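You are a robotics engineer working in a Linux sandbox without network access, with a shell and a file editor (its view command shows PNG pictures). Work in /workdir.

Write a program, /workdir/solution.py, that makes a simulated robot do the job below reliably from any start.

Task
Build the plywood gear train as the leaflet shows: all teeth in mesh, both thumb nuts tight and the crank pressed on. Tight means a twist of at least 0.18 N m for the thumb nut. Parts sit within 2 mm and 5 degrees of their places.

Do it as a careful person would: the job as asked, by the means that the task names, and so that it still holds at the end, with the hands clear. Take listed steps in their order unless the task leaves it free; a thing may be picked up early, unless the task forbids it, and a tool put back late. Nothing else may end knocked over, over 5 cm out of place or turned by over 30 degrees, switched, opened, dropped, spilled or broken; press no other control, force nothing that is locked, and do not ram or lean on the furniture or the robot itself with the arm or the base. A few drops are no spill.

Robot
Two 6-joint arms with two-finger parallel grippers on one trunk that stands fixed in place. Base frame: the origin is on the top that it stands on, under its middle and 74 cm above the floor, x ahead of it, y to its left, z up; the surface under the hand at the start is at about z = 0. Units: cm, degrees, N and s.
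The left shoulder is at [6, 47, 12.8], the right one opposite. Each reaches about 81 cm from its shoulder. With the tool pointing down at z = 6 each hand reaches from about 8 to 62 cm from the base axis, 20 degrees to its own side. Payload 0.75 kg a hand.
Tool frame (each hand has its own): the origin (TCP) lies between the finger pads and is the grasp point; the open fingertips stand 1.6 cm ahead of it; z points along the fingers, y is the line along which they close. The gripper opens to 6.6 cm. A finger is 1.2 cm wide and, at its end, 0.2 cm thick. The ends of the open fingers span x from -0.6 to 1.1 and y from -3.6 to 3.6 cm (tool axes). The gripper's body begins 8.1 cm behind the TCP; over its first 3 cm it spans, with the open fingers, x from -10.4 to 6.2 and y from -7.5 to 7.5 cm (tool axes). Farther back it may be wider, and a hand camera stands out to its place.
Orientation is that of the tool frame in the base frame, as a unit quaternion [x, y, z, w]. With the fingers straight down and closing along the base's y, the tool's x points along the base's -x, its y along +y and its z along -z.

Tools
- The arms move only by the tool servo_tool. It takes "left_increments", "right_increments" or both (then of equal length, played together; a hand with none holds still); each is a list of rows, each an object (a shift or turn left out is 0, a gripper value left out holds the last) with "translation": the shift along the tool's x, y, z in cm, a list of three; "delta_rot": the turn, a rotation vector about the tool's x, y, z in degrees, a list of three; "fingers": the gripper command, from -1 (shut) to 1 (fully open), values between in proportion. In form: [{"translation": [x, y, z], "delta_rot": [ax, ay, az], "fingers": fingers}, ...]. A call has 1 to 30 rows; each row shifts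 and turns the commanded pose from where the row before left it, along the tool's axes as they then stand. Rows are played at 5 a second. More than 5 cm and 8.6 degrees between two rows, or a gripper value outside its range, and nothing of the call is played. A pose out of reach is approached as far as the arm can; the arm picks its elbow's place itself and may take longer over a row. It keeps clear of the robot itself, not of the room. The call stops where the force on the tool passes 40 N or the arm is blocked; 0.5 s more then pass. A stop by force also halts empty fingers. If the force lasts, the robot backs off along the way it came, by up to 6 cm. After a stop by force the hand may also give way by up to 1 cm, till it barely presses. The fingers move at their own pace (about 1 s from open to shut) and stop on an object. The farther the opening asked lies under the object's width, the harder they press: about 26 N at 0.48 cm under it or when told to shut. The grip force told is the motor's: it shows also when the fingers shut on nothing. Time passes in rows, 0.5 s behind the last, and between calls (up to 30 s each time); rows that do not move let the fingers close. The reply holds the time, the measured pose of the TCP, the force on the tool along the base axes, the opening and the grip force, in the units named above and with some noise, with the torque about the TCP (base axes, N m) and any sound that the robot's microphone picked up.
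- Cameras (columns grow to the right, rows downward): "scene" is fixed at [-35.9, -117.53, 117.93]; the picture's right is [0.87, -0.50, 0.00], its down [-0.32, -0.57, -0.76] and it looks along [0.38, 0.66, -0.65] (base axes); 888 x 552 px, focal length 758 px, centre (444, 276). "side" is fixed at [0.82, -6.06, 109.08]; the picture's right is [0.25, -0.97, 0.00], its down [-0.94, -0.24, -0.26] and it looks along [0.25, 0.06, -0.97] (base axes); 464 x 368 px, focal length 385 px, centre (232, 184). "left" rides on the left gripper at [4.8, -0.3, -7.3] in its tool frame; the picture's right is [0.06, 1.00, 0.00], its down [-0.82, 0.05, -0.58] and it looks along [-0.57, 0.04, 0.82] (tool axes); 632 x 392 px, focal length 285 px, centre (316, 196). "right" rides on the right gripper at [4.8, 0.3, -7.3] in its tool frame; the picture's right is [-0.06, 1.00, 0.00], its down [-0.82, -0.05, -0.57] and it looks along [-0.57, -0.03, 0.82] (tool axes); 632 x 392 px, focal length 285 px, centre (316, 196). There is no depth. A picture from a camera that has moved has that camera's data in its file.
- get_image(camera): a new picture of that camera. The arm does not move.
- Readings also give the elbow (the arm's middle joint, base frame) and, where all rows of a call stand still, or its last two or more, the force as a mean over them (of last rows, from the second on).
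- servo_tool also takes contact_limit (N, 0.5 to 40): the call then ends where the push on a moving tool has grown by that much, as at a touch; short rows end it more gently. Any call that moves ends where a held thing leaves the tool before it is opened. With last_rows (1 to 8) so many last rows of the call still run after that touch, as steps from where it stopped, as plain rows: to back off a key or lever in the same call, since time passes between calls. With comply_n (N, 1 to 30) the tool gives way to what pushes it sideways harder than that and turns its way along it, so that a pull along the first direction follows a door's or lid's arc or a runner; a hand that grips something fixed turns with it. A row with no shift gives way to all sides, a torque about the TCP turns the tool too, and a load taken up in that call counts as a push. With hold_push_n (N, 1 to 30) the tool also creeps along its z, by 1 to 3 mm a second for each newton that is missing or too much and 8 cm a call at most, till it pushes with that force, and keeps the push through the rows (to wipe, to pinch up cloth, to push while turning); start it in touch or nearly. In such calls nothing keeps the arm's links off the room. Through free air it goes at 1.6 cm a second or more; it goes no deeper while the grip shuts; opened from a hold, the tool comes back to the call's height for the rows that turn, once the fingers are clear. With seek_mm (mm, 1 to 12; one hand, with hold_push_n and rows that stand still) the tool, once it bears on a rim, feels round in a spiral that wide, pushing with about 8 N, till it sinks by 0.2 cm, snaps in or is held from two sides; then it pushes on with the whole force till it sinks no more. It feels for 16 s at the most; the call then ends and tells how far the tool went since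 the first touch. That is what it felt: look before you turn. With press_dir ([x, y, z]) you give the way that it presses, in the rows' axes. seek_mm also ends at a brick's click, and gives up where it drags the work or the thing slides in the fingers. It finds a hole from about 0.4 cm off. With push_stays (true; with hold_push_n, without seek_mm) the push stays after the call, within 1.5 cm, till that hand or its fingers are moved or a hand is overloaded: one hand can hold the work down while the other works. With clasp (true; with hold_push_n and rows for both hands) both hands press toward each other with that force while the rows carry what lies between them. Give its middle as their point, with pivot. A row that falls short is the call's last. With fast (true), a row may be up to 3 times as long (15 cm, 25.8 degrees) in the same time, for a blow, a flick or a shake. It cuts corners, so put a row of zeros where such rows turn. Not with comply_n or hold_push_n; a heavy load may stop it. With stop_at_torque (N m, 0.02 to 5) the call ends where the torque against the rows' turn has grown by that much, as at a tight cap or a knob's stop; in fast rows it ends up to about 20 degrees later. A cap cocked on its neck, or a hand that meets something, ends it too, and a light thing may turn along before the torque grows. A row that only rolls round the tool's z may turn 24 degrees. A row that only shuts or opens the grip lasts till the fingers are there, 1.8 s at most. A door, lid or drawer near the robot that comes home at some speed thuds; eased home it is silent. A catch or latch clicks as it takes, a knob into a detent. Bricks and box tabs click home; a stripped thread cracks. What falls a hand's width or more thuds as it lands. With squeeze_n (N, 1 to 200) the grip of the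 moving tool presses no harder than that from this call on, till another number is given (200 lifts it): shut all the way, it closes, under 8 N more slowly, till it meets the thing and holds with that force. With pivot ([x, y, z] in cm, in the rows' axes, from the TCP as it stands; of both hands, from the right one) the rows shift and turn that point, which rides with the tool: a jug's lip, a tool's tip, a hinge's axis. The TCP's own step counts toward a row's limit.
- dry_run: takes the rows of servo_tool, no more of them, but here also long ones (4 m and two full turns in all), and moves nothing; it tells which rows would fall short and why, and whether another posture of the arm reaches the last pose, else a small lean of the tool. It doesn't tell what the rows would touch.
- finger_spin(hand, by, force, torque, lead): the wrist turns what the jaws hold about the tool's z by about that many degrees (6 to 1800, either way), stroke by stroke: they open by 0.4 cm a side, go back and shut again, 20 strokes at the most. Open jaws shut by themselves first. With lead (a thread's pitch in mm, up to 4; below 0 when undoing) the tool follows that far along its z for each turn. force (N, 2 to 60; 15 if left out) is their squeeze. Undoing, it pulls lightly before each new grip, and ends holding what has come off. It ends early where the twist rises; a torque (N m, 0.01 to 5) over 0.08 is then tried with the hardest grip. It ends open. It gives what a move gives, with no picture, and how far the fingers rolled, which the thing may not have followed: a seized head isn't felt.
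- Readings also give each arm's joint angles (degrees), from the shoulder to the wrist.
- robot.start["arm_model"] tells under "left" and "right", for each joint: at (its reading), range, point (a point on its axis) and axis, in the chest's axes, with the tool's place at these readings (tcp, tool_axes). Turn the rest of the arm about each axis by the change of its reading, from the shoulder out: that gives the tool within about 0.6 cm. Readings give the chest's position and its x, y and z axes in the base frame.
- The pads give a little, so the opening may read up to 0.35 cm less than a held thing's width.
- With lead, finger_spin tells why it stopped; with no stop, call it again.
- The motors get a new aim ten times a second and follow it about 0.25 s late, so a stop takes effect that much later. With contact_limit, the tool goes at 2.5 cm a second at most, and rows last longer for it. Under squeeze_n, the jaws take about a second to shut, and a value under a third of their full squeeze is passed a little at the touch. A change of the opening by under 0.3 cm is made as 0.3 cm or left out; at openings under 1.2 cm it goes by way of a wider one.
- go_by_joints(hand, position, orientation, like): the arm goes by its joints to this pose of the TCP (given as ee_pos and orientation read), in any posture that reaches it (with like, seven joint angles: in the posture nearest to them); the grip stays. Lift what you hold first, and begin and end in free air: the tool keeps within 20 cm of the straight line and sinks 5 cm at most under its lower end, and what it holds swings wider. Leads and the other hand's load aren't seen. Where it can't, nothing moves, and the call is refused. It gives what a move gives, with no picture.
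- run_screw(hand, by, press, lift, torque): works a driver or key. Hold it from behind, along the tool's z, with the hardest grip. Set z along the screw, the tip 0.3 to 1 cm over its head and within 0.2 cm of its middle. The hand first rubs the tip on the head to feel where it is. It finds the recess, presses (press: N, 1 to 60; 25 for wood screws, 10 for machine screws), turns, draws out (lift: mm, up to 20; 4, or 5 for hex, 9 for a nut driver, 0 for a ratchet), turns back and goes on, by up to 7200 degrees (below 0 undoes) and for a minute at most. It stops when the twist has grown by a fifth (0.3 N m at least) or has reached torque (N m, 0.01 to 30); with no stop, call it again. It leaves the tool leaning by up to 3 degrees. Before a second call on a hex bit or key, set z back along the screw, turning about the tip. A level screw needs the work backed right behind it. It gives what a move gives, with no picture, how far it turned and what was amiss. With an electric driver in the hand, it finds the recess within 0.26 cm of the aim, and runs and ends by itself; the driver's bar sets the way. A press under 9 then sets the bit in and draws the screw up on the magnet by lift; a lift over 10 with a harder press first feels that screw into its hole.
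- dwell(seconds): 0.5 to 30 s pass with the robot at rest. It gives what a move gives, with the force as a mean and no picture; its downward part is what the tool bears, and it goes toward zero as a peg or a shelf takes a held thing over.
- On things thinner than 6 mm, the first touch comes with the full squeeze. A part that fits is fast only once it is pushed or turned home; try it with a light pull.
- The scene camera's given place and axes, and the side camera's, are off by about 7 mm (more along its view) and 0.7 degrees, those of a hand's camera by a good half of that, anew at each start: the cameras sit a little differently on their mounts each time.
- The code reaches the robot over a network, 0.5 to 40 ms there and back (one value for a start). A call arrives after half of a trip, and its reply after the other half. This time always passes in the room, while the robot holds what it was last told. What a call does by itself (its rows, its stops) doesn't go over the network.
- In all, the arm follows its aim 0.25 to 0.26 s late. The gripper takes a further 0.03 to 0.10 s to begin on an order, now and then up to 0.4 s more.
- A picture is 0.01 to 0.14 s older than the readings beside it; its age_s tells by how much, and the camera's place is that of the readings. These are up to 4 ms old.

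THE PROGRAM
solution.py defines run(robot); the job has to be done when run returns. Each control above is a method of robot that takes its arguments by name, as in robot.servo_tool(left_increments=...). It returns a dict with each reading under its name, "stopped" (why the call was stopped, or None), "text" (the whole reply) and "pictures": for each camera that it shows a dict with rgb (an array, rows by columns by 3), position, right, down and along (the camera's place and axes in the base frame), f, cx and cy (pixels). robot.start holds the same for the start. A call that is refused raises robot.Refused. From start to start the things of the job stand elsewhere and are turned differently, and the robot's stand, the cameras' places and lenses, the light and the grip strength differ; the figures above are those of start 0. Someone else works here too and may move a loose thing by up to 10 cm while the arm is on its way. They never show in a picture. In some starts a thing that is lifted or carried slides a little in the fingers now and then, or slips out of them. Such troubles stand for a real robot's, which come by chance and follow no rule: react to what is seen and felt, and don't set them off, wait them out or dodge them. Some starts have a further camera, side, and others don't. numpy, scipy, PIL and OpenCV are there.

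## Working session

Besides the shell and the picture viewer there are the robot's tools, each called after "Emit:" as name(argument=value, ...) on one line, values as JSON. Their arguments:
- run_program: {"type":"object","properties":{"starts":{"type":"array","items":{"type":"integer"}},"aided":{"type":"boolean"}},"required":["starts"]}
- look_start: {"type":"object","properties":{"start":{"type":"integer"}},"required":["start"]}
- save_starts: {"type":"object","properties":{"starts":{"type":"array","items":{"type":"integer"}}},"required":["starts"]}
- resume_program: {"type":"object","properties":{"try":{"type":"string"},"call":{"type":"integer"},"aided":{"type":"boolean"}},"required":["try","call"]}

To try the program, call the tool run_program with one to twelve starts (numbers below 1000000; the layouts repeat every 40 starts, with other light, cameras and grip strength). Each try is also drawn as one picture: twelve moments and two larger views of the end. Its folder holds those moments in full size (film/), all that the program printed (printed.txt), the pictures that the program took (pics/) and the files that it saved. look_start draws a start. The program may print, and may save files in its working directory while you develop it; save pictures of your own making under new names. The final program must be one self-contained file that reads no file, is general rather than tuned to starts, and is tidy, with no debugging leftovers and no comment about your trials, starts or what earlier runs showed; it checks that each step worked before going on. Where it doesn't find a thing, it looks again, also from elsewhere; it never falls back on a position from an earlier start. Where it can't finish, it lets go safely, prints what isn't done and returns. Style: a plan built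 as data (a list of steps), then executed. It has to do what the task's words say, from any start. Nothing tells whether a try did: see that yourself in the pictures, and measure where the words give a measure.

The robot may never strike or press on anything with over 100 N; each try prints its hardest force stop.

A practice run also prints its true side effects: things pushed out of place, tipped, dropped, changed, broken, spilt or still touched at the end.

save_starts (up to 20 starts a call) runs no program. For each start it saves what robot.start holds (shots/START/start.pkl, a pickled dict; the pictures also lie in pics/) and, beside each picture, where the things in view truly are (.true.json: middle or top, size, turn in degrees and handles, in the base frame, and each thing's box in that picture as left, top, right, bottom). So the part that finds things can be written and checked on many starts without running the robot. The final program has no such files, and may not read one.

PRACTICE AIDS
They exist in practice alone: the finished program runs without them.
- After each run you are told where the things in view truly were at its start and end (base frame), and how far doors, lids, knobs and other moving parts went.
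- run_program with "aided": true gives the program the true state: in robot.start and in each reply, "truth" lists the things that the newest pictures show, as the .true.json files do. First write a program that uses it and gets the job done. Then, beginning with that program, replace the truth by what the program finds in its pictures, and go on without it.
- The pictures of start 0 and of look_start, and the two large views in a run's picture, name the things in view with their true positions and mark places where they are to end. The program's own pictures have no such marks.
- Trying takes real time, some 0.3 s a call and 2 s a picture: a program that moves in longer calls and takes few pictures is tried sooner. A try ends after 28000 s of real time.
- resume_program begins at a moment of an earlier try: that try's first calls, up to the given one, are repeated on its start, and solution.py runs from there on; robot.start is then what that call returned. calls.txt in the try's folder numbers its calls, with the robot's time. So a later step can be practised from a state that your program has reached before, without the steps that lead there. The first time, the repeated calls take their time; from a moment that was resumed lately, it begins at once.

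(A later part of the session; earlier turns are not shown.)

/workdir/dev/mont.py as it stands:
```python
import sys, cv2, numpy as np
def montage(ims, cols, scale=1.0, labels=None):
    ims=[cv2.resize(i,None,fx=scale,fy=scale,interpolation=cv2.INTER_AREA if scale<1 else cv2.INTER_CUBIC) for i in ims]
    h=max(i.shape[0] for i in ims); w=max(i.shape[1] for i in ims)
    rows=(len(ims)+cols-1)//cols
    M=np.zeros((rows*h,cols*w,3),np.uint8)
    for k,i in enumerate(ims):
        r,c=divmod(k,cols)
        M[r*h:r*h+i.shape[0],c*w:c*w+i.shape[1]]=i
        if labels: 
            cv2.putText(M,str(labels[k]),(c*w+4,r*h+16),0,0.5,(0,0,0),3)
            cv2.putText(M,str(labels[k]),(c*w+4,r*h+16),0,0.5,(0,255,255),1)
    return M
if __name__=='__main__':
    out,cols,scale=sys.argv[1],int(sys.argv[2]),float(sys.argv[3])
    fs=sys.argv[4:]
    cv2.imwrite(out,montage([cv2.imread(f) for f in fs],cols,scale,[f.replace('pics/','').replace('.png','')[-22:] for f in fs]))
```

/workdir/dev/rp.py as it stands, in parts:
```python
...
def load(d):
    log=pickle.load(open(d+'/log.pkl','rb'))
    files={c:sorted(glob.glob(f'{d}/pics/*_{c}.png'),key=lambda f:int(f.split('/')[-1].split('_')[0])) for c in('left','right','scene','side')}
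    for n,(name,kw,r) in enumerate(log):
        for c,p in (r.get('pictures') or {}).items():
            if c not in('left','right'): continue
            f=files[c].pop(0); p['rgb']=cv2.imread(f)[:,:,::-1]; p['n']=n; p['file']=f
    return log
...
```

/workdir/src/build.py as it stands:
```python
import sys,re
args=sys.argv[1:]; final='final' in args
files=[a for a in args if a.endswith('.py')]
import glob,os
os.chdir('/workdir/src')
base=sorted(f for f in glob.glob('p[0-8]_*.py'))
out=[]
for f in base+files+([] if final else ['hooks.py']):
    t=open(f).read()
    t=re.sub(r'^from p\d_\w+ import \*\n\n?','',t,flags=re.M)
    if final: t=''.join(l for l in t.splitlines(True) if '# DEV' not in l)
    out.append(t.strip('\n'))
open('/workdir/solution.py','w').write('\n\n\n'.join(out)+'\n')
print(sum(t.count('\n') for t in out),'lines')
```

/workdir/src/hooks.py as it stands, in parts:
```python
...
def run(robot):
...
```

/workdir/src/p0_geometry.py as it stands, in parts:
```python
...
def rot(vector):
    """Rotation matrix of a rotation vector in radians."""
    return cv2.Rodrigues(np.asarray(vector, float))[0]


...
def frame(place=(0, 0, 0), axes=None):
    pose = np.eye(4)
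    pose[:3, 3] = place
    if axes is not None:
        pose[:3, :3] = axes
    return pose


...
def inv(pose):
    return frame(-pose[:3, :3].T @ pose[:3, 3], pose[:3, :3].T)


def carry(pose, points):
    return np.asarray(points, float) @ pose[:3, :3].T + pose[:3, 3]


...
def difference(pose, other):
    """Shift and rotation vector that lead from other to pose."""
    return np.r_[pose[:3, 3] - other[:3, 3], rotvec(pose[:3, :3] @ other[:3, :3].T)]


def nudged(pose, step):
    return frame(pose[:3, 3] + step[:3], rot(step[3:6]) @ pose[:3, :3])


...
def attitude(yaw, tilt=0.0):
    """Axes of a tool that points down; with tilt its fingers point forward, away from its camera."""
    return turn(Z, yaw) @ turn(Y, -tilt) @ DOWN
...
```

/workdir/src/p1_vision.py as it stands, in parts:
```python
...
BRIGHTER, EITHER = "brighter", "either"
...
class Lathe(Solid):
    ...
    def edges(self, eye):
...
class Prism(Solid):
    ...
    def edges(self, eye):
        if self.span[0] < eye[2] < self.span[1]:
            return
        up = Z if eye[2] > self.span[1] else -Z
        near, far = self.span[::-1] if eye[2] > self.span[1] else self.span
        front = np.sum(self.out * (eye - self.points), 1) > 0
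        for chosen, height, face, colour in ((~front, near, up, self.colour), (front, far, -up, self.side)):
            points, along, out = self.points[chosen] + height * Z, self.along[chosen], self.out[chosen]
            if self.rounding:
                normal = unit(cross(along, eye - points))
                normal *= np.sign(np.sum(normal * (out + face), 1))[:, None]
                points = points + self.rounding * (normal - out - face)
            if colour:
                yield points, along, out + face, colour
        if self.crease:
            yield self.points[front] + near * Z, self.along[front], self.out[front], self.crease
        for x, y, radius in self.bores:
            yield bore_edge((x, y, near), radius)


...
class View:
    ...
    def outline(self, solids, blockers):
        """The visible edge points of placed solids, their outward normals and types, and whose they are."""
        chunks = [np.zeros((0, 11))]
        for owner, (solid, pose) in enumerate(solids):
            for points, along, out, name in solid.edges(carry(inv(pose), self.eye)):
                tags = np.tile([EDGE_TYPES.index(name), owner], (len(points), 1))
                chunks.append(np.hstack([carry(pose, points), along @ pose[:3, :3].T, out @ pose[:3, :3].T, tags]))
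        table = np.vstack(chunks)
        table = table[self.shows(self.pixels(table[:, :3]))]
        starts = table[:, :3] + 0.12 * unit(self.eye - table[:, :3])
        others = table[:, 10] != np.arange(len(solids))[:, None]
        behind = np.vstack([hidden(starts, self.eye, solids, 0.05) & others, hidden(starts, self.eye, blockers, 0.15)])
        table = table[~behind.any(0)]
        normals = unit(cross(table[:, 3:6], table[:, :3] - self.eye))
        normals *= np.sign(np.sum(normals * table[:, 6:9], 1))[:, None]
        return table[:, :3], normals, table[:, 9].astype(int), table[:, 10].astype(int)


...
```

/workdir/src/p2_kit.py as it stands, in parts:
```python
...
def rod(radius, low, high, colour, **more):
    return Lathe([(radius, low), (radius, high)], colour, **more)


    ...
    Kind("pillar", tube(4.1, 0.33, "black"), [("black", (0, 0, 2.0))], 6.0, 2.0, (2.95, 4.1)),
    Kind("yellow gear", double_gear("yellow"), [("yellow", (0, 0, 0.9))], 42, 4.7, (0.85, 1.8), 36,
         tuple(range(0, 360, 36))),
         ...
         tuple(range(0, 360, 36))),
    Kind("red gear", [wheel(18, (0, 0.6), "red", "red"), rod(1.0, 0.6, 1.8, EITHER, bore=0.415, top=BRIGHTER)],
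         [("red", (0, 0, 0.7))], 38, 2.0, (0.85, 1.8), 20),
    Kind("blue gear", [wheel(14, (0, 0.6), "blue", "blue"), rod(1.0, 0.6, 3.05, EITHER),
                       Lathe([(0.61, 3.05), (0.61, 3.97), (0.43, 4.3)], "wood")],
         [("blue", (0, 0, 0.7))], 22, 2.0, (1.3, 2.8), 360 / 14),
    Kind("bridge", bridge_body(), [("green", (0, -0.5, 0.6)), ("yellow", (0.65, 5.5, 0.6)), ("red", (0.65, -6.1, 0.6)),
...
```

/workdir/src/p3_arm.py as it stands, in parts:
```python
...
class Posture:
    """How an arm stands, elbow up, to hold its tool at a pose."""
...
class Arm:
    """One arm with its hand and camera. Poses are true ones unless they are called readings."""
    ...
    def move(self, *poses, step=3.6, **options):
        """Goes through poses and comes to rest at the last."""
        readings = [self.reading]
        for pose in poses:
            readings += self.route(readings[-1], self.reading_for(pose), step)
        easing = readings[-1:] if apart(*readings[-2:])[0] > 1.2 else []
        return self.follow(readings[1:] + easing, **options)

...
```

Emit:
run_program(starts=[0,1])

```text
start 0: the program ran to its end; ended at 327 s after 274 calls; force stops 0; side effects: none; picture: runs/008_start0/film.png
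truly, at the start (base frame, cm): short spacer middle [28.4, 14.0, 0.6], turned 21.0 degrees; tall spacer middle [28.4, 27.4, 1.1], turned -133.0 degrees; black pillar middle [21.4, -11.8, 2.1], turned -52.0 degrees; black pillar middle [16.8, -8.5, 2.1], turned -48.0 degrees; blue gear middle [23.8, 39.9, 2.2], turned 75.0 degrees; yellow gear middle [16.9, 4.9, 0.9], turned 123.0 degrees; green gear middle [38.7, 23.9, 0.9], turned 99.0 degrees; red gear middle [5.0, -28.8, 0.9], turned 130.0 degrees; gear bridge middle [48.7, 4.6, 1.7], turned -86.0 degrees; thumb nut middle [54.5, -24.2, 0.7], turned 37.0 degrees; thumb nut middle [35.1, -27.7, 0.7], turned -39.0 degrees; orange crank middle [47.6, -31.4, 1.0], turned -18.0 degrees; bridge rest middle [48.7, 4.6, 0.7], turned -86.0 degrees; leaflet middle [67.6, 3.1, 13.3], turned -92.0 degrees
truly, at the end (base frame, cm): short spacer middle [35.0, -5.5, 2.4], turned 10.0 degrees; tall spacer middle [35.0, -11.1, 2.9], turned -133.0 degrees; black pillar middle [21.4, -11.8, 2.1], turned -52.0 degrees; black pillar middle [16.8, -8.5, 2.1], turned -48.0 degrees; blue gear middle [29.1, -2.9, 4.0], turned 26.0 degrees; yellow gear middle [35.0, 0.5, 2.7], turned 96.0 degrees; green gear middle [35.0, -5.5, 3.8], turned 97.0 degrees; red gear middle [5.0, -28.8, 0.9], turned 130.0 degrees; gear bridge middle [48.7, 4.6, 1.7], turned -86.0 degrees; thumb nut middle [54.5, -24.2, 0.7], turned 37.0 degrees; thumb nut middle [35.1, -27.7, 0.7], turned -39.0 degrees; orange crank middle [47.6, -31.4, 1.0], turned -18.0 degrees
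Not done: the red gear could not be brought

start 1: the program ran to its end; ended at 274 s after 204 calls; force stops 0; side effects: none; picture: runs/008_start1/film.png
truly, at the start (base frame, cm): short spacer middle [20.9, 10.5, 0.6], turned 145.0 degrees; tall spacer middle [31.6, 35.8, 1.1], turned -173.0 degrees; black pillar middle [41.6, -38.2, 2.1], turned 44.0 degrees; black pillar middle [35.1, -38.2, 2.1], turned 46.0 degrees; blue gear middle [38.6, 32.8, 2.2], turned -124.0 degrees; yellow gear middle [45.4, 49.6, 0.9], turned 146.0 degrees; green gear middle [20.3, 33.6, 0.9], turned -23.0 degrees; red gear middle [28.7, -24.9, 0.9], turned 48.0 degrees; gear bridge middle [47.1, 11.7, 1.7], turned -67.0 degrees; thumb nut middle [37.3, -22.4, 0.7], turned 175.0 degrees; thumb nut middle [19.0, -42.2, 0.7], turned 152.0 degrees; orange crank middle [46.1, -6.6, 1.0], turned 116.0 degrees; bridge rest middle [47.1, 11.7, 0.7], turned -67.0 degrees; leaflet middle [65.7, -2.1, 13.3], turned -92.0 degrees
truly, at the end (base frame, cm): short spacer middle [35.0, 4.5, 2.4], turned 145.0 degrees; tall spacer middle [35.0, -1.1, 2.9], turned 162.0 degrees; black pillar middle [41.6, -38.2, 2.1], turned 44.0 degrees; black pillar middle [35.1, -38.2, 2.1], turned 46.0 degrees; blue gear middle [29.1, 7.1, 4.0], turned -129.0 degrees; yellow gear middle [35.0, 10.5, 2.7], turned 132.0 degrees; green gear middle [35.0, 4.5, 3.8], turned -30.0 degrees; red gear middle [28.7, -24.9, 0.9], turned 48.0 degrees; gear bridge middle [47.1, 11.7, 1.7], turned -67.0 degrees; thumb nut middle [37.3, -22.4, 0.7], turned 175.0 degrees; thumb nut middle [19.0, -42.2, 0.7], turned 152.0 degrees; orange crank middle [46.1, -6.6, 1.0], turned 116.0 degrees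; leaflet middle [65.7, -2.1, 13.3], turned -92.0 degrees
Not done: the red gear could not be brought
```

```bash
cd /workdir && cut -c1-190 runs/008_start0/dbg.txt | head -150
```

```text
[22 30s]   locate 544 0.86 [ 0.04  0.06  0.06  0.03  0.02 -0.02] [0.12 0.13 0.16 0.14 0.23 0.09] [0.]
[22 30s]   locate 589 0.86 [-0.05  0.04 -0.01 -0.02 -0.08 -0.01] [0.1  0.09 0.12 0.13 0.2  0.08] [-0.]
[22 30s]   locate 639 0.89 [ 0.01 -0.02  0.01  0.04  0.01 -0.01] [0.08 0.06 0.09 0.13 0.18 0.06] [0.]
[22 30s]   locate 496 0.81 [ 0.    0.01 -0.02 -0.02 -0.01  0.02] [0.1  0.07 0.1  0.19 0.23 0.1 ] [-0.]
[22 30s]   locate 91 0.8 [-0.06  0.07  0.07 -0.17  0.14  0.04] [0.29 0.32 0.31 0.47 0.37 0.59] [-0.]
[22 30s]   locate 647 0.9 [-0.01  0.01  0.02 -0.03  0.03 -0.01] [0.1  0.1  0.13 0.12 0.2  0.08] [0.]
[22 30s]   locate 564 0.78 [-0.   -0.04  0.15 -0.12  0.05 -0.02] [0.09 0.09 0.17 0.17 0.21 0.08] [0.]
[22 30s]   locate 580 0.8 [-0.01  0.01  0.02 -0.05  0.   -0.  ] [0.08 0.05 0.12 0.17 0.18 0.08] [0.]
[22 30s]   locate 476 0.86 [ 0.   -0.02 -0.03  0.05 -0.    0.01] [0.08 0.08 0.08 0.18 0.2  0.1 ] [-0.]
[22 30s]   locate 204 0.94 [ 0.05 -0.01 -0.07  0.16  0.22 -0.04] [0.18 0.23 0.21 0.32 0.3  0.39] [-0.]
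[22 30s] survey [34.96 -5.42] [('short spacer', [28.3, 14.2, -0.1], 0.48), ('tall spacer', [28.4, 27.6, -0.0], 0.46), ('pillar', [21.3, -11.6, -0.1], 0.51), ('pillar', [16.8, -8.3, -0.1], 0.
[22 30s] transfer short spacer on the middle axle left 20 5.6 True
[24 55s]   locate 223 0.93 [-0.14  0.05 -0.06 -0.08  0.18 -0.69] [0.11 0.06 0.08 0.18 0.19 0.25] [0.]
[24 55s]   refit 95 0.96 [-0.05 -0.12  0.05  0.01  0.1  -0.01] [28.29 14.06 -0.04]
[26 57s]   locate 162 0.74 [-0.08  0.12  0.07  0.16  0.23 -0.27] [0.17 0.09 0.12 0.29 0.27 0.37] [0.]
[26 57s]   refit 90 0.92 [-0.08  0.11  0.1   0.11  0.02 -0.  ] [28.22 14.17  0.06]
[26 57s]   settle 0.139 [-0.09  0.1  -0.1   0.06  0.11 -0.57]
[27 58s]   settle 0.084 [-0.01  0.08 -0.08  0.1   0.13 -0.05]
[28 59s]   settle 0.04 [ 0.01  0.04 -0.01  0.11  0.13 -0.05]
[29 60s]   closed 1.89 2.0
[32 64s]   hold 59 0.8 [-0.11  0.    0.1  -0.07 -0.03  0.23] [0.03 0.01 0.05 0.83 0.9  2.38]
[32 64s]   locate 150 0.78 [-0.01 -0.06 -0.09  0.04 -0.12 -0.19] [0.03 0.03 0.04 0.26 0.19 0.16] [0.]
[34 64s]   hold 59 0.8 [ 0.    0.   -0.   -0.02  0.04  0.05] [0.03 0.01 0.05 0.83 0.9  2.38]
[34 64s]   locate 159 0.85 [-0.   -0.01  0.05 -0.    0.06 -0.07] [0.02 0.03 0.03 0.23 0.18 0.16] [0.]
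[34 64s]   settle 0.313 [ 0.08 -0.3   0.21  0.1  -0.14  0.  ]
[35 65s]   settle 0.12 [-0.12  0.03 -0.07 -0.05 -0.19 -0.01]
[36 66s]   settle 0.125 [ 0.03  0.12  0.13 -0.13  0.37 -0.1 ]
[37 67s]   settle 0.318 [ 0.28  0.05  0.35 -0.51 -0.17  0.41]
[38 68s]   settle 0.138 [-0.11 -0.06  0.25  0.31 -0.26 -0.07]
[39 68s]   settle 0.174 [-0.13 -0.07 -0.3   0.05  0.01 -0.03]
[40 69s]   settle 0.111 [ 0.02 -0.09  0.13 -0.12  0.11 -0.16]
[41 70s]   settle 0.133 [ 0.09  0.05 -0.28  0.03  0.16 -0.16]
[43 72s]   thread 0.04 [ 4.  -5.6 11.7]
[45 73s]   hold 60 0.81 [ 0.02 -0.   -0.02  0.07  2.27 -0.25] [0.03 0.01 0.05 0.84 0.89 2.25]
[45 73s]   locate 131 0.74 [ 0.06  0.02 -0.06  0.04 -0.18  0.03] [0.03 0.04 0.06 0.34 0.29 0.21] [-0.]
[45 73s]   settle 0.174 [ 0.08  0.08  0.19  1.98  1.28 -0.02]
[46 74s]   settle 0.162 [-0.01  0.11 -0.34  0.36  0.04  0.03]
[47 74s]   settle 0.078 [-0.07  0.01 -0.01  0.   -0.07 -0.4 ]
[48 75s]   settle 0.225 [-0.03 -0.19  0.21 -0.63 -0.12 -0.05]
[49 76s]   settle 0.088 [ 0.03 -0.01  0.25 -0.08 -0.27  0.09]
[50 77s]   settle 0.09 [-0.08  0.02 -0.07  0.09  0.05  0.11]
[51 77s]   settle 0.147 [ 0.09 -0.1   0.19 -0.14  0.28 -0.1 ]
[52 78s]   settle 0.246 [ 0.09  0.17 -0.43  0.47 -0.04 -0.1 ]
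[54 80s]   thread -0.46 [ 1.9 -3.   3.2]
[56 81s]   hold 61 0.82 [-0.01 -0.   -0.    0.03 -0.55 -0.1 ] [0.03 0.01 0.05 0.84 0.89 2.28]
[56 81s]   locate 162 0.89 [-0.03  0.04 -0.13 -0.01  0.   -0.15] [0.03 0.03 0.03 0.22 0.18 0.16] [0.]
[56 81s]   settle 0.207 [-0.18 -0.04  0.22 -0.51  0.16  0.  ]
[57 82s]   settle 0.149 [ 0.01 -0.09  0.29 -0.59 -0.35 -0.24]
[58 83s]   settle 0.141 [ 0.03  0.12 -0.08  0.27 -0.13 -0.08]
[59 83s]   settle 0.037 [ 0.01  0.04 -0.02 -0.11 -0.05  0.07]
[60 85s]   thread -1.09 [ 0.3 -1.6  4.1]
[61 87s]   lower 0.15 [ 0.5 -3.7  4.5]
[65 90s]   locate 219 0.82 [-0.03 -0.02 -0.12 -0.11 -0.06 -0.09] [0.01 0.01 0.02 0.11 0.09 0.11] [0. 0.]
[65 90s] transfer tall spacer on the right axle left 0 0.3 False
[67 99s]   refit 105 0.95 [ 0.   -0.27  0.02 -0.06  0.12 -0.  ] [28.44 27.34 -0.02]
[69 101s]   refit 106 0.95 [-0.    0.01  0.06  0.15 -0.25 -0.01] [28.44 27.35  0.03]
[69 101s]   settle 0.275 [-0.22 -0.16 -0.17  0.38  0.15  0.1 ]
[70 102s]   settle 0.184 [-0.01 -0.18  0.01 -0.28 -0.56  0.21]
[71 103s]   settle 0.04 [-0.02 -0.01 -0.07  0.02  0.44 -0.  ]
[72 104s]   closed 1.89 2.0
[75 109s]   hold 59 0.83 [ 0.    0.01 -0.03 -0.09 -0.05 -0.01] [0.02 0.01 0.05 0.41 0.52 2.98]
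[79 115s] transfer tall spacer on the right axle right 0 0.7 True
[82 126s]   locate 83 0.91 [-0.09  0.17 -0.03  0.28  0.22  0.66] [0.31 0.23 0.26 0.61 0.43 0.5 ] [-0.]
[82 126s]   refit 105 0.95 [ 0.01  0.2  -0.15  0.24 -0.07 -0.01] [14.26 -2.54 -0.15]
[84 128s]   refit 107 0.96 [ 0.02 -0.06  0.08 -0.17 -0.28 -0.03] [14.27 -2.6  -0.07]
[84 128s]   settle 0.112 [-0.08  0.09  0.01 -0.41 -0.15 -0.31]
[85 129s]   settle 0.069 [-0.06 -0.   -0.09 -0.26  0.05  0.3 ]
[86 130s]   closed 1.89 2.0
[89 134s]   hold 58 0.82 [-0.06 -0.01  0.01  0.07 -0.26  0.  ] [0.02 0.02 0.05 0.47 0.56 2.98]
[89 134s]   locate 270 0.78 [-0.06  0.11 -0.05 -0.07  0.19  0.42] [0.02 0.01 0.02 0.1  0.12 0.05] [-0. -0.]
[91 136s]   hold 58 0.82 [-0.   -0.    0.01  0.03  0.02  0.  ] [0.02 0.02 0.05 0.47 0.56 2.98]
[91 136s]   locate 212 0.77 [-0.   -0.02  0.01  0.03 -0.04  0.26] [0.02 0.01 0.02 0.1  0.11 0.05] [-0.]
[91 136s]   settle 0.19 [-0.15 -0.09  0.17 -0.08  0.04  0.  ]
[92 136s]   settle 0.112 [-0.06  0.09  0.   -0.07 -0.58  0.15]
[93 137s]   settle 0.27 [-0.23  0.1   0.07 -0.1   0.4   0.16]
[94 138s]   settle 0.059 [-0.04  0.01 -0.14 -0.08  0.04  0.26]
[95 139s]   thread -0.83 [-1.1  1.1  2.5]
[96 141s]   lower 0.02 [-0.6  2.1  9.3]
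[100 145s]   locate 311 0.82 [ 0.01 -0.   -0.1   0.06  0.09  0.05] [0.01 0.01 0.01 0.09 0.09 0.05] [-0. -0.]
[100 145s] transfer yellow gear on the left axle left 0 1.5 True
[103 155s]   locate 455 0.84 [-0.01  0.13 -0.1  -0.07  0.02 -0.01] [0.03 0.02 0.05 0.07 0.14 0.08] [-0.  0.  0.]
[103 155s]   refit 207 0.8 [ 0.02 -0.12  0.04  0.02 -0.13 -0.04] [16.93  5.03 -0.09]
[105 157s]   refit 213 0.93 [-0.01 -0.06  0.12  0.03  0.17  0.05] [16.92  4.97  0.03]
[105 157s]   settle 0.204 [ 0.19 -0.1  -0.12  0.28  0.49  0.32]
[106 158s]   settle 0.141 [ 0.04  0.13 -0.09  0.04 -0.16 -0.04]
[107 159s]   settle 0.062 [-0.03  0.05 -0.04 -0.03  0.09  0.07]
[108 160s]   closed 4.35 4.7
[111 164s]   hold 180 0.85 [ 0.03  0.01 -0.    0.14  0.15 -0.31] [0.01 0.01 0.01 0.22 0.2  0.08]
[111 164s]   locate 97 0.65 [-0.08  0.11 -0.1   0.23  0.08  0.47] [0.02 0.02 0.04 0.12 0.17 0.07] [-0.]
[113 166s]   hold 183 0.86 [ 0.   -0.    0.    0.04 -0.01  0.01] [0.01 0.01 0.01 0.21 0.2  0.08]
[113 166s]   locate 106 0.68 [ 0.05  0.02  0.01 -0.03  0.06  0.02] [0.03 0.03 0.02 0.13 0.18 0.07] [0.]
[113 166s]   settle 0.488 [-0.18 -0.4  -0.01 -0.24 -0.21 -0.62]
[114 166s]   settle 0.156 [-0.11 -0.1   0.02 -0.13 -0.25  0.14]
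[115 167s]   settle 0.11 [-0.01  0.08  0.13  0.12  0.02  0.15]
[116 168s]   settle 0.187 [ 0.04 -0.14  0.24 -0.55 -0.07 -0.  ]
[117 169s]   settle 0.232 [-0.03  0.19 -0.09  0.76  0.36  0.01]
[118 169s]   settle 0.208 [ 0.06 -0.17 -0.18 -0.35  0.1  -0.01]
[119 170s]   settle 0.169 [ 0.07  0.13 -0.15  0.17 -0.13  0.15]
[120 171s]   settle 0.062 [ 0.04 -0.03  0.08 -0.14  0.   -0.11]
[122 173s]   thread -0.43 [ 1.1 -2.4  4.5]
[124 174s]   hold 182 0.85 [-0.    0.    0.   -0.03 -0.03 -0.01] [0.01 0.01 0.02 0.21 0.2  0.08]
[124 174s]   locate 176 0.97 [ 0.01 -0.02 -0.09 -0.06  0.02  0.06] [0.02 0.02 0.02 0.09 0.11 0.05] [-0.]
[124 174s]   settle 0.138 [ 0.01  0.02  0.42  0.02 -0.28  0.18]
[125 175s]   settle 0.099 [-0.06 -0.03 -0.13 -0.1   0.03 -0.23]
[126 175s]   settle 0.143 [-0.04  0.03  0.43  0.07 -0.17 -0.22]
[127 176s]   settle 0.164 [-0.1  -0.07 -0.15 -0.21  0.07  0.28]
[128 177s]   settle 0.07 [-0.01 -0.    0.2   0.01 -0.02 -0.33]
[129 178s]   settle 0.091 [ 0.02  0.03 -0.26  0.16  0.04  0.03]
[130 178s]   settle 0.132 [0.09 0.07 0.03 0.16 0.04 0.29]
[131 179s]   settle 0.15 [ 0.02  0.15 -0.11 -0.14 -0.08  0.03]
[133 181s]   thread -1.03 [-4.3  7.7 -0.2]
[134 183s]   lower -0.05 [ 1.3 -0.3  4.8]
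[138 187s]   locate 613 0.89 [ 0.02  0.   -0.09 -0.1   0.06  0.1 ] [0.01 0.01 0.01 0.06 0.06 0.04] [ 0.    0.    0.   -0.02]
[138 187s] transfer blue gear on the front axle left 0 1.1 True
[140 192s]   refit 26 0.12 [-0.15 -0.3  -0.07  0.34 -0.21  7.94] [23.68 39.76 -0.05]
[143 195s]   locate 144 0.69 [-0.05  0.09  0.04 -0.19  0.21  0.12] [0.2  0.32 0.3  0.37 0.41 0.34] [-0.   -0.27]
[143 195s] transfer blue gear on the front axle left 0 1.0 True
[145 198s]   refit 138 0.64 [ 0.07 -0.09 -0.09 -0.11 -0.21  0.05] [19.71 36.12 -0.14]
[147 200s]   refit 120 0.67 [ 0.02 -0.03  0.1  -0.01  0.11  0.08] [19.73 36.09 -0.05]
[147 200s]   settle 0.192 [ 0.14 -0.13  0.06 -0.19 -0.03  0.21]
[148 202s]   settle 0.23 [ 0.15 -0.14  0.11 -0.46 -0.55 -0.15]
[149 202s]   settle 0.417 [-0.32  0.22 -0.22  0.53  0.46 -0.11]
[150 203s]   settle 0.35 [ 0.28 -0.17  0.27 -0.64 -0.37  0.1 ]
[151 204s]   settle 0.261 [-0.09  0.22 -0.25  0.23  0.2   0.21]
[152 204s]   settle 0.163 [ 0.05 -0.12  0.34 -0.05  0.04 -0.  ]
[153 205s]   settle 0.141 [-0.02  0.09 -0.3   0.41  0.03 -0.48]
[154 206s]   settle 0.166 [-0.03 -0.14  0.21 -0.44 -0.08 -0.01]
[156 208s]   closed 2.05 2.0
[159 213s]   hold 106 0.75 [-0.02  0.    0.02 -0.28  0.02 -0.57] [0.01 0.01 0.03 0.21 0.29 0.19]
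[159 213s]   locate 259 0.75 [-0.02  0.02  0.05  0.39  0.03  0.15] [0.02 0.03 0.03 0.09 0.12 0.21] [-0.    0.    0.34]
[161 214s]   hold 108 0.76 [-0.   -0.    0.01  0.01  0.04  0.02] [0.01 0.01 0.03 0.21 0.29 0.19]
[161 214s]   locate 271 0.86 [-0.1   0.06 -0.02  0.26 -0.15 -0.01] [0.01 0.01 0.02 0.08 0.1  0.07] [-0.   -0.17]
[161 214s]   settle 0.214 [ 0.04  0.13 -0.28  1.11  0.54 -0.37]
[162 215s]   settle 0.435 [ 0.19 -0.37 -0.1  -0.32 -0.06  0.11]
[163 216s]   settle 0.153 [ 0.1   0.09  0.17 -0.22 -0.29  0.1 ]
[164 216s]   settle 0.173 [-0.01  0.11  0.45 -0.08  0.04  0.03]
[165 217s]   settle 0.215 [ 0.1  -0.13  0.26 -0.54 -0.32  0.02]
[166 218s]   settle 0.163 [ 0.02 -0.13  0.09 -0.38 -0.31 -0.15]
[167 219s]   settle 0.073 [-0.06  0.01 -0.05  0.17 -0.02 -0.14]
[168 220s]   settle 0.127 [-0.09  0.05 -0.11  0.16  0.14 -0.14]
[170 222s]   thread -1.04 [ 1.9 -4.6  4.1]
[172 222s]   hold 103 0.74 [-0.    0.01  0.   -0.09 -0.02 -0.14] [0.01 0.01 0.03 0.21 0.33 0.19]
[172 222s]   locate 233 0.87 [ 0.04 -0.05  0.   -0.21 -0.15  0.07] [0.01 0.01 0.01 0.06 0.12 0.08] [-0.    0.09]
[172 222s]   settle 0.11 [-0.02  0.02 -0.33  0.33 -0.22  0.13]
[173 223s]   settle 0.055 [-0.04  0.01  0.09  0.01 -0.24  0.13]
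[174 224s]   lower -0.0 [-3.1  0.9  4.4]
[178 227s]   locate 491 0.72 [ 0.05 -0.04 -0.07  0.03  0.16 -0.  ] [0.01 0.01 0.02 0.06 0.09 0.04] [-0.    0.    0.02 -0.12]
[178 227s] transfer green gear on the middle axle left 20 2.9 True
[180 231s]   refit 241 0.89 [ 0.06 -0.05 -0.05  0.15 -0.12  0.04] [38.7  24.   -0.11]
[182 233s]   refit 182 0.83 [ 0.02 -0.    0.02  0.13  0.03  0.12] [38.72 23.99 -0.09]
```

```bash
cd /workdir && tail -22 runs/008_start1/dbg.txt | cut -c1-190; cat > dev/ov.py <<'EOF'
"""ov.py RUN call call ... [--crop] : pictures with the fits drawn in"""
from rp import *
d=sys.argv[1]; d=d if '/' in d else '/workdir/runs/'+d
log=load(d); ov=pickle.load(open(d+'/ov.pkl','rb')); args=sys.argv[2:]
opt={a.split('=')[0]:eval(a.split('=')[1]) for a in args if '=' in a}
ns=[n for a in args if '=' not in a for n in (range(int(a.split('-')[0]),int(a.split('-')[1])+1) if '-' in a else [int(a)]) if n<len(log) and log[n][0]=='get_image']
s=opt.get('s',1); x,y,w,h=opt.get('crop',(0,0,632,392)); ims=[]
for n in ns:
    p=list(log[n][2]['pictures'].values())[0]; im=cv2.resize(np.ascontiguousarray(p['rgb'][:,:,::-1]),None,fx=s,fy=s,interpolation=cv2.INTER_CUBIC)
    for tag,px,hit in ov.get(n,[]) if opt.get('d',1) else []:
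        for q,k in zip(px,hit): cv2.circle(im,tuple(np.round(((q+.5)*s-.5)*8).astype(int)),7,((255,255,0) if tag=='locate' else (0,255,0)) if k else (255,0,255),-1,cv2.LINE_AA,3)
    ims.append(im[int(y*s):int((y+h)*s),int(x*s):int((x+w)*s)])
cv2.imwrite('/workdir/tmp/m.png',montage(ims,opt.get('c',max(1,int(1600//(w*s)))),1,ns))
EOF
```

```text
[169 230s] transfer red gear on the right axle right 0 1.2 True
[171 234s]   refit 137 0.57 [ 0.09  0.16 -0.07  0.04  0.14 -0.05] [ 28.78 -24.6   -0.11]
[174 236s]   locate 167 0.72 [-0.04 -0.1   0.16  0.16  0.33 -0.07] [0.24 0.13 0.28 0.36 0.38 0.28] [-0.   -0.93 -2.17 -0.21]
[174 236s] transfer red gear on the right axle right 0 1.2 True
[176 239s]   refit 135 0.56 [ 0.11  0.24 -0.09 -0.17  0.33  0.08] [ 28.72 -24.55  -0.11]
[179 242s]   locate 78 0.7 [ 0.04 -0.07  0.02  0.07  0.12 -0.13] [0.31 0.29 0.32 0.44 0.54 0.42] [-0.    0.93]
[179 242s] transfer red gear on the right axle right 0 1.0 True
[181 245s]   refit 137 0.55 [ 0.    0.17  0.01 -0.12  0.19 -0.06] [ 28.71 -24.54  -0.11]
[184 248s] transfer red gear on the right axle right 0 1.1 True
[186 252s]   refit 138 0.57 [ 0.03  0.14 -0.   -0.22  0.2  -0.1 ] [ 28.73 -24.52  -0.1 ]
[189 254s]   locate 88 0.99 [ 0.02 -0.06  0.06 -0.05  0.1  -0.15] [0.16 0.3  0.3  0.54 0.4  0.45] [0.]
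[189 254s] transfer red gear on the right axle right 0 1.0 True
[191 258s]   refit 139 0.58 [ 0.06  0.12 -0.04 -0.32  0.37 -0.05] [ 28.74 -24.57  -0.1 ]
[194 260s]   locate 85 0.91 [ 0.01 -0.06  0.03  0.01  0.07 -0.08] [0.16 0.3  0.3  0.54 0.42 0.46] [0.]
[194 260s] transfer red gear on the right axle right 0 1.0 True
[196 264s]   refit 135 0.57 [ 0.01  0.16 -0.03 -0.43  0.11 -0.18] [ 28.71 -24.56  -0.12]
[199 267s]   locate 209 0.76 [ 0.02 -0.12  0.    0.14  0.16  0.17] [0.11 0.16 0.2  0.35 0.3  0.21] [-0.   -0.   -0.17]
[199 267s] transfer red gear on the right axle right 0 1.0 True
[201 271s]   locate 75 0.99 [ 0.06  0.    0.04 -0.09  0.02  0.08] [0.2  0.31 0.26 0.52 0.44 0.57] [-0.]
[201 271s]   refit 136 0.56 [ 0.02  0.16  0.03 -0.42  0.17 -0.19] [ 28.77 -24.57  -0.1 ]
[204 274s]   locate 499 0.69 [-0.04 -0.15  0.1  -0.    0.12  0.06] [0.08 0.09 0.17 0.17 0.22 0.1 ] [-0.   -0.   -0.22  0.39]
[204 274s] END cpu 59
```

```bash
cd /workdir/dev && python - <<'EOF'
import subprocess,cv2,numpy as np
ims=[]
for a in (['008_start1','171'],['008_start0','145'],['008_start0','161'],['008_start0','113']):
    subprocess.run(['python','ov.py',*a,'s=2.4','crop=(150,0,330,240)','c=1']); ims.append(cv2.imread('../tmp/m.png'))
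cv2.imwrite('../tmp/m.png',np.vstack([np.hstack(ims[:2]),np.hstack(ims[2:])]))
EOF
```

```text
(no output)
```

View /workdir/tmp/m.png

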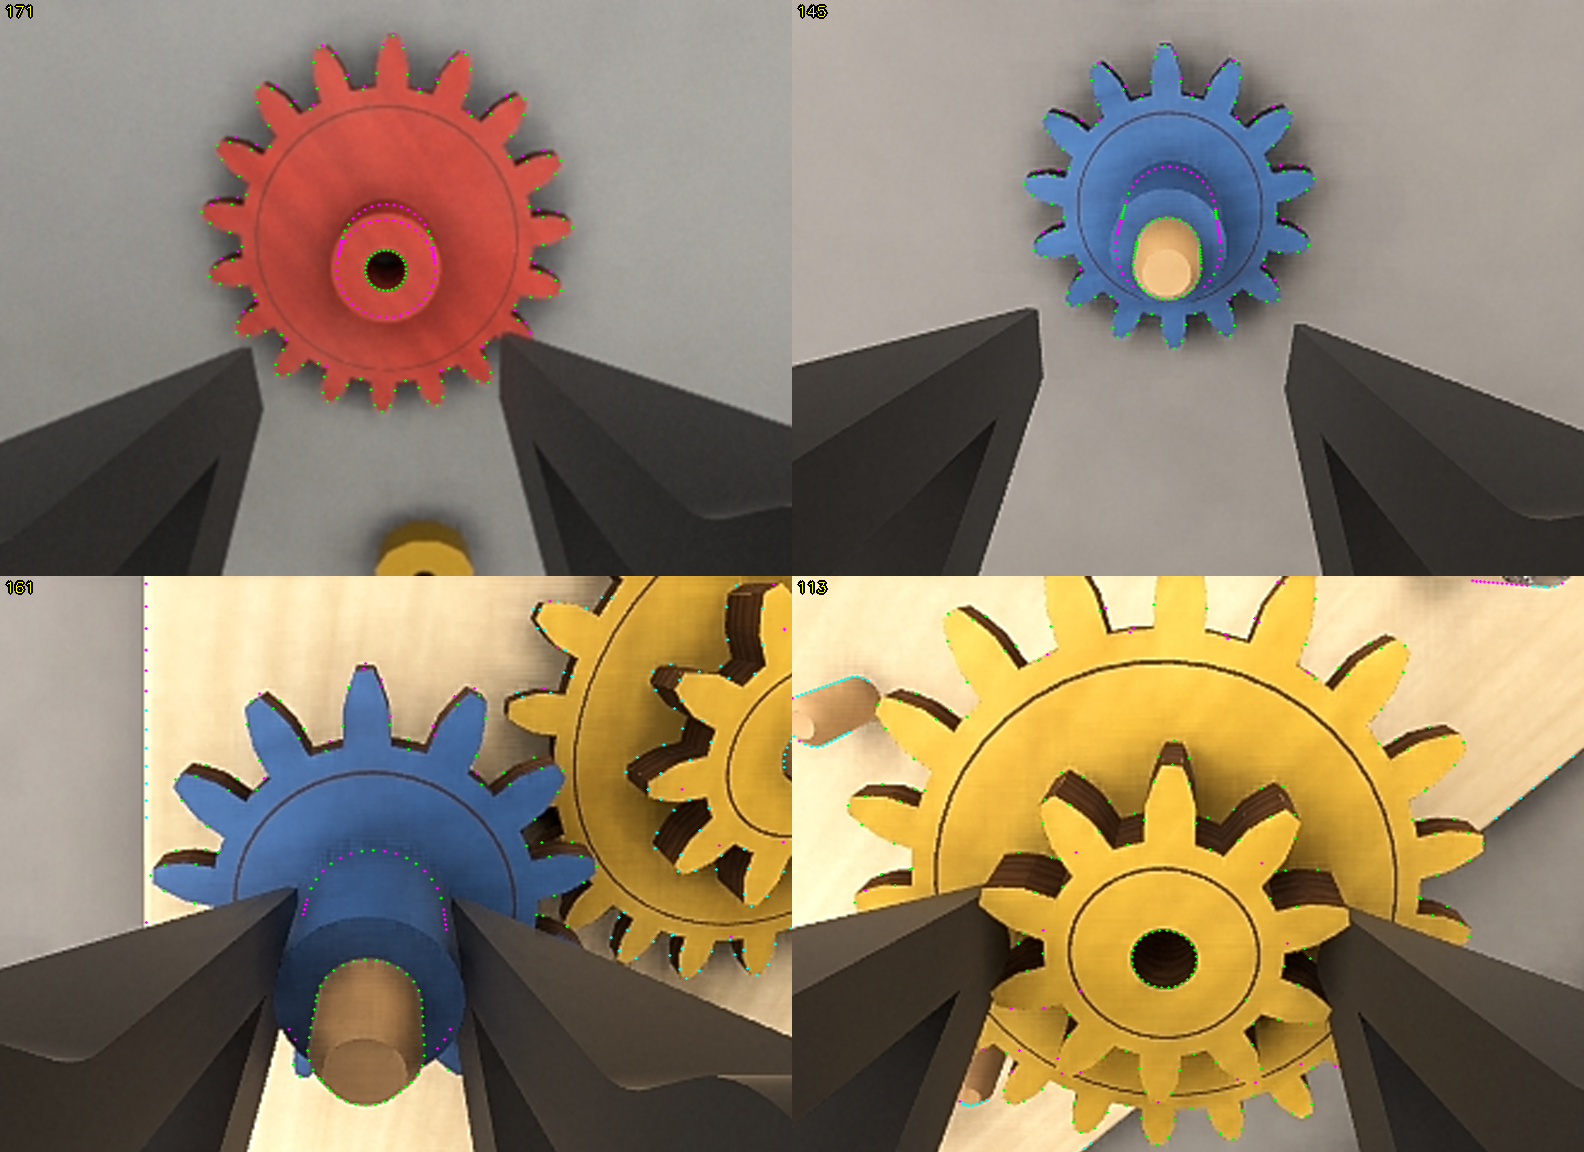

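```bash
cd /workdir/dev && cat > fr1.py <<'EOF'
from rp import *
from p3_arm import *
def calls(d):
    log=pickle.load(open(d+'/log.pkl','rb')); last=log[0][2]; out=[]
    P=lambda r,h:frame(r[h+'_ee_pos'],Rotation.from_quat(r[h+'_orientation']).as_matrix())
    for n,(name,kw,r) in enumerate(log[1:],1):
        if 'time_s' not in r or 'left_ee_pos' not in r: continue
        for h in('left','right'):
            if h+'_increments' in kw:
                a=P(last,h); b=P(r,h); sh=np.array([6,47*(1 if h=='left' else -1),12.8]); T=a; rows=[]
                for row in kw[h+'_increments']:
                    T2=T@frame(row.get('translation',(0,0,0)),rot(np.radians(row.get('delta_rot',(0,0,0)))))
                    rows.append(np.degrees(np.linalg.solve(Posture(sh,nudged(T,difference(T2,T)/2)).jacobian,difference(T2,T)))); T=T2
                J=Posture(sh,b).jacobian
                out.append(dict(n=n,h=h,rows=np.array(rows),short=np.degrees(np.linalg.solve(J,difference(T,b))),dt=r['time_s']-last['time_s'],f=np.array(r[h+'_contact_force']),J=J,fing='fingers' in kw[h+'_increments'][0]))
        last=r
    return out
if __name__=='__main__':
  for c in calls('/workdir/runs/008_start0'):
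    if 30<c['n']<60 or 112<c['n']<132 or 146<c['n']<170:
        cmd=c['rows'].sum(0); print(c['n'],len(c['rows']),f"{c['dt']:.1f}",'cmd',cmd,'got',cmd-c['short'])
EOF
python fr1.py
```

```text
31 9 2.4 cmd [ -3.64  31.98 -62.74  -5.92  32.04  13.63] got [ -3.67  31.8  -64.34  -5.72  32.91  13.49]
33 1 0.9 cmd [ 0.56 -1.95  2.88 -0.29 -3.16  0.01] got [-0.03  0.03  1.43 -0.13 -2.53  0.07]
35 1 0.9 cmd [ 0.13 -0.69  1.64 -0.22 -0.98  0.14] got [-0.01 -0.95  2.26 -0.01 -1.47 -0.04]
36 1 0.7 cmd [ 0.15  1.47 -1.76 -0.21  0.86  0.19] got [ 0.39  0.07 -0.57 -0.77  0.68  0.65]
37 1 0.7 cmd [-0.72  0.22 -0.13  0.86 -0.48 -1.06] got [ 0.03 -0.06 -0.18  0.5  -0.34 -0.6 ]
38 1 0.7 cmd [-0.28  0.28  0.05  0.05  0.54  0.74] got [-0.53  0.32 -0.52  0.51  0.9  -0.11]
39 1 0.8 cmd [ 0.73 -0.    1.63 -0.77 -1.03  0.26] got [ 0.1   0.16  0.8  -0.39 -1.07  0.1 ]
40 1 0.7 cmd [ 0.16 -1.37 -1.37 -0.07  0.72  0.16] got [ 0.21  0.04 -0.86 -0.32  0.7   0.43]
41 1 0.7 cmd [-0.05 -0.15  1.59  0.55 -0.62 -0.88] got [ 0.13  0.06  0.65 -0.01 -0.55  0.12]
42 1 0.7 cmd [-0.65 -0.17 -1.31  0.26  0.63 -0.39] got [-0.02 -0.03 -0.66  0.32  0.82 -0.63]
43 4 1.4 cmd [-0.    1.78  2.83  0.03 -2.65 -0.05] got [-0.06 -0.1   1.29  0.66 -2.37 -0.46]
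44 2 0.9 cmd [-0.03 -1.78 -2.75 -0.02  2.58  0.07] got [-0.13  0.11 -1.38 -0.32  2.34  0.03]
46 1 1.0 cmd [-0.2  -1.52  4.73  0.39 -4.79 -0.47] got [-0.21 -1.37  3.95  0.59 -4.58 -0.57]
47 1 0.7 cmd [ 0.01 -0.12 -1.44 -0.48  0.47  0.69] got [-0.02 -0.26 -0.09 -0.27 -0.05  0.5 ]
48 1 0.8 cmd [ 0.03  1.31 -0.22  0.38  0.16 -1.01] got [-0.02  0.02 -0.28 -0.12 -0.3  -0.4 ]
49 1 0.8 cmd [ 0.05  0.16 -0.04  0.2   0.5  -0.02] got [-0.01 -0.02 -0.16  0.48  0.62 -0.23]
50 1 0.7 cmd [ 0.54  0.21  1.18 -0.58 -0.44  0.82] got [-0.02  0.18  0.23 -0.19 -0.11 -0.01]
51 1 0.7 cmd [ 0.08  0.01 -1.22 -0.09 -0.    0.23] got [ 0.24  0.26 -0.93 -0.56  0.56  0.63]
52 1 0.7 cmd [-0.65 -1.41  1.83  0.78 -0.52 -1.01] got [-0.07  0.01  1.08  0.7  -0.7  -0.26]
53 1 0.7 cmd [-0.09 -0.19 -1.49 -0.51  0.53 -0.16] got [-0.09 -0.43  0.02 -0.26  0.18 -0.66]
54 4 1.4 cmd [ 0.02  1.83  2.59  0.05 -2.46 -0.08] got [ 0.07  0.4   1.09 -0.2  -2.21 -0.07]
55 2 0.9 cmd [-0.   -1.87 -2.62 -0.04  2.54  0.08] got [-0.19  0.06 -2.39  0.05  3.09  0.02]
57 1 0.8 cmd [ 0.54  1.65 -0.45  0.69  0.37  0.  ] got [ 0.05  0.11 -0.23  0.33 -0.21  0.24]
58 1 0.8 cmd [ 0.01  0.41 -0.33  0.06  0.63 -0.24] got [ 0.03  0.35 -0.11  0.28  0.65 -0.17]
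59 1 0.7 cmd [-0.02  0.06 -0.22 -0.53 -0.02 -0.06] got [ 0.   -0.07  0.09 -0.2  -0.31 -0.14]
114 1 0.9 cmd [ 0.87 -0.44  0.79 -0.05 -0.05 -0.82] got [ 0.19 -0.61  1.06  0.1  -0.39 -0.57]
115 1 0.8 cmd [ 0.2   1.42 -1.46 -0.44  0.73  0.94] got [ 0.22  0.09 -0.38 -0.1   0.65  0.22]
116 1 0.7 cmd [-0.02  0.14  0.01 -0.05 -0.59  0.13] got [ 0.02  0.   -0.21 -0.29 -0.4   0.18]
117 1 0.7 cmd [-0.04  0.15  1.3   0.54  0.49 -0.05] got [-0.01  0.54 -0.35  0.35  1.14 -0.03]
118 1 0.7 cmd [-0.03 -1.63  0.61 -0.4  -1.36 -0.02] got [ 0.02 -0.02  0.21 -0.38 -1.27  0.04]
119 1 0.9 cmd [-0.05 -0.31  0.21  0.57  0.69 -0.66] got [ 0.   -0.43  0.72  0.48  0.03 -0.16]
120 1 0.7 cmd [-0.06  1.34 -1.67 -0.5   0.35  0.69] got [-0.01  0.14 -0.72 -0.29  0.39  0.25]
121 1 0.7 cmd [-0.04  0.03  1.22  0.37 -0.03 -0.76] got [ 0.02 -0.16  0.84  0.31 -0.34 -0.34]
122 3 1.1 cmd [-0.    0.18  1.87 -0.   -2.38  0.03] got [-0.11  0.09  0.93  0.   -1.43  0.01]
123 2 1.0 cmd [ 0.01 -1.3  -3.59 -0.01  2.92 -0.04] got [ 0.01  0.01 -2.35 -0.06  2.44 -0.02]
125 1 0.9 cmd [ 0.06  1.42  1.5  -0.53 -0.83  0.86] got [ 0.02  0.22  0.67 -0.31 -0.82  0.45]
126 1 0.8 cmd [ 0.05  0.07 -1.48  0.37  0.72 -0.79] got [-0.04 -0.14 -0.81  0.26  0.98 -0.06]
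127 1 0.7 cmd [ 0.08  0.25  1.47 -0.48 -0.92 -0.12] got [ 0.01  0.12  0.9  -0.35 -1.12 -0.47]
128 1 0.7 cmd [ 0.07  0.1  -1.59  0.47  0.86  0.94] got [ 0.05  0.1  -0.85  0.19  0.88  0.65]
129 1 0.7 cmd [ 0.02  0.05  1.4  -0.03 -0.68 -0.9 ] got [ 0.03  0.18  0.56  0.03 -0.58 -0.32]
130 1 0.8 cmd [-0.   -1.35 -1.32 -0.06  0.56  0.02] got [ 0.09  0.08 -0.68 -0.    0.6  -0.18]
131 1 0.7 cmd [-0.57 -0.16  1.44 -0.06 -0.68  0.8 ] got [ 0.   -0.65  1.46 -0.06 -1.12  0.28]
148 1 1.2 cmd [-0.58 -1.38  0.3   0.5   0.03 -0.02] got [-0.1  -0.48  0.26  0.14 -0.35  0.17]
149 1 0.7 cmd [ 0.01  1.52  0.03  0.02  0.72 -0.75] got [-0.23  0.43  0.5   0.24  0.49 -0.41]
150 1 0.8 cmd [ 0.71 -1.32 -1.57 -0.53 -0.45  0.86] got [ 0.66 -0.43 -0.87 -0.58 -0.08  0.83]
151 1 0.7 cmd [-0.91  1.56  1.51  0.65 -0.07 -1.16] got [-0.12  0.68  0.83  0.43 -0.52 -0.51]
152 1 0.7 cmd [-0.31 -1.45 -1.53 -0.36  0.72 -0.07] got [-0.45 -0.65 -0.96 -0.16  1.31 -0.14]
153 1 0.9 cmd [ 0.62  1.65  1.63  0.42 -1.32  0.66] got [-0.03  1.11  0.78  0.52 -1.62  0.12]
154 1 0.7 cmd [ 0.17 -1.82 -1.35 -0.71  0.93 -0.05] got [ 0.09 -1.13 -0.36 -0.82  0.88  0.15]
155 1 0.7 cmd [ 0.08  1.76  1.2   0.71 -0.67 -0.79] got [ 0.21  1.03  0.28  0.67 -0.74 -0.22]
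156 1 1.2 cmd [0. 0. 0. 0. 0. 0.] got [ 0.05  0.01  0.04 -0.   -0.05 -0.06]
157 3 1.1 cmd [ 0.01 -4.84 -3.18  0.06  6.05 -0.1 ] got [ 0.03 -3.86 -2.43  0.26  5.85 -0.66]
158 17 3.9 cmd [-27.95  67.3  -99.8   -0.65  34.53  21.62] got [ -27.94   66.8  -100.53   -0.13   35.     20.92]
160 2 1.1 cmd [ 1.24  0.02  1.52 -0.8  -2.68  1.58] got [ 0.91  1.26  0.02 -0.59 -1.28  1.79]
162 1 0.9 cmd [-0.58 -2.31  1.52  0.03 -1.64 -1.07] got [-0.06 -0.07 -0.23 -0.07 -1.24 -0.54]
163 1 0.7 cmd [-0.04 -0.96  1.59  0.38 -0.31  0.67] got [ 0.03 -1.44  2.15  0.26 -0.71  0.02]
164 1 0.8 cmd [-0.07  1.71 -1.73 -0.48  0.78  0.05] got [-0.01  0.06 -0.65 -0.24  0.86  0.09]
165 1 0.7 cmd [-0.06  0.47 -0.01  0.37 -0.74 -0.04] got [-0.05  0.24 -0.07  0.13 -0.74 -0.05]
166 1 0.8 cmd [-0.02  0.23  0.06 -0.36  0.67  0.01] got [-0.1   0.1   0.15  0.06 -0.1   0.06]
167 1 0.8 cmd [ 0.56  0.13 -0.08 -0.12  0.42 -0.05] got [-0.    0.2  -0.11 -0.03  0.52 -0.01]
168 1 0.7 cmd [ 0.09 -0.06  0.   -0.09 -0.43 -0.05] got [ 0.04 -0.07  0.25 -0.15 -0.12  0.06]
169 1 0.8 cmd [ 0.04  0.02 -0.25  0.36  0.03 -0.71] got [ 0.18  0.24 -0.32 -0.09  0.29 -0.14]
```

```bash
cd /workdir && python - <<'EOF'
p='src/p1_vision.py'; t=open(p).read()
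t=t.replace('''                chunks.append(np.hstack(''','''                chunks.append(np.hstack(''')
t=t.replace('''            for points, along, out, name in solid.edges(carry(inv(pose), self.eye)):
''','''            for points, along, out, name in solid.edges(carry(inv(pose), self.eye)):
                if name is None:
                    continue
''')
t=t.replace('''            if colour:
                yield points, along, out + face, colour
''','''            yield points, along, out + face, colour
''')
open(p,'w').write(t)
p='src/p2_kit.py'; t=open(p).read()
t=t.replace('rod(1.0, 0.6, 1.8, EITHER, bore=0.415, top=BRIGHTER)','rod(1.1, 0.6, 1.8, None, bore=0.415)').replace('38, 2.0, (0.85','38, 2.2, (0.85')
t=t.replace('rod(1.0, 0.6, 3.05, EITHER)','rod(1.1, 0.6, 3.05, None)').replace('22, 2.0, (1.3','22, 2.2, (1.3')
t=t.replace('42, 4.7, (0.85','42, 4.55, (0.85')
open(p,'w').write(t)
EOF
cat > src/x_jit.py <<'EOF'
def run(robot):
    arms=[Arm(robot,s) for s in('left','right')]
    for a in arms: a.move(frame((28,22*a.sign,16),attitude(-40*a.sign)))
    def both(rows,**o): return robot.servo_tool(left_increments=rows,right_increments=rows,**o)
    T=lambda x=0,y=0,z=0:{'translation':[x,y,z]}
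    pats=[([T()],{}),([T(z=.1)],{}),([T()],{}),([T(x=.1)],{}),([T(z=-.1),T(),T(),T()],{}),([T(z=.001)],{}),([T(z=.1)],{'contact_limit':40}),([T(z=-.02)]*5,{}),([{'fingers':1}],{}),([T(z=.1)],{'fast':True})]
    for rows,o in pats:
        for k in range(14): both(rows,**o)
    for k in range(14):
        v=np.array([1,.7,.8])*(1 if k%2 else -1); pos=[v*a for a in(1,-.75,.55,-.4,.28,-.18,.1,0)]
        both([T(*d) for d in np.diff([np.zeros(3)]+pos,axis=0)])
EOF
python src/build.py x_jit.py
```

```text
1489 lines
```

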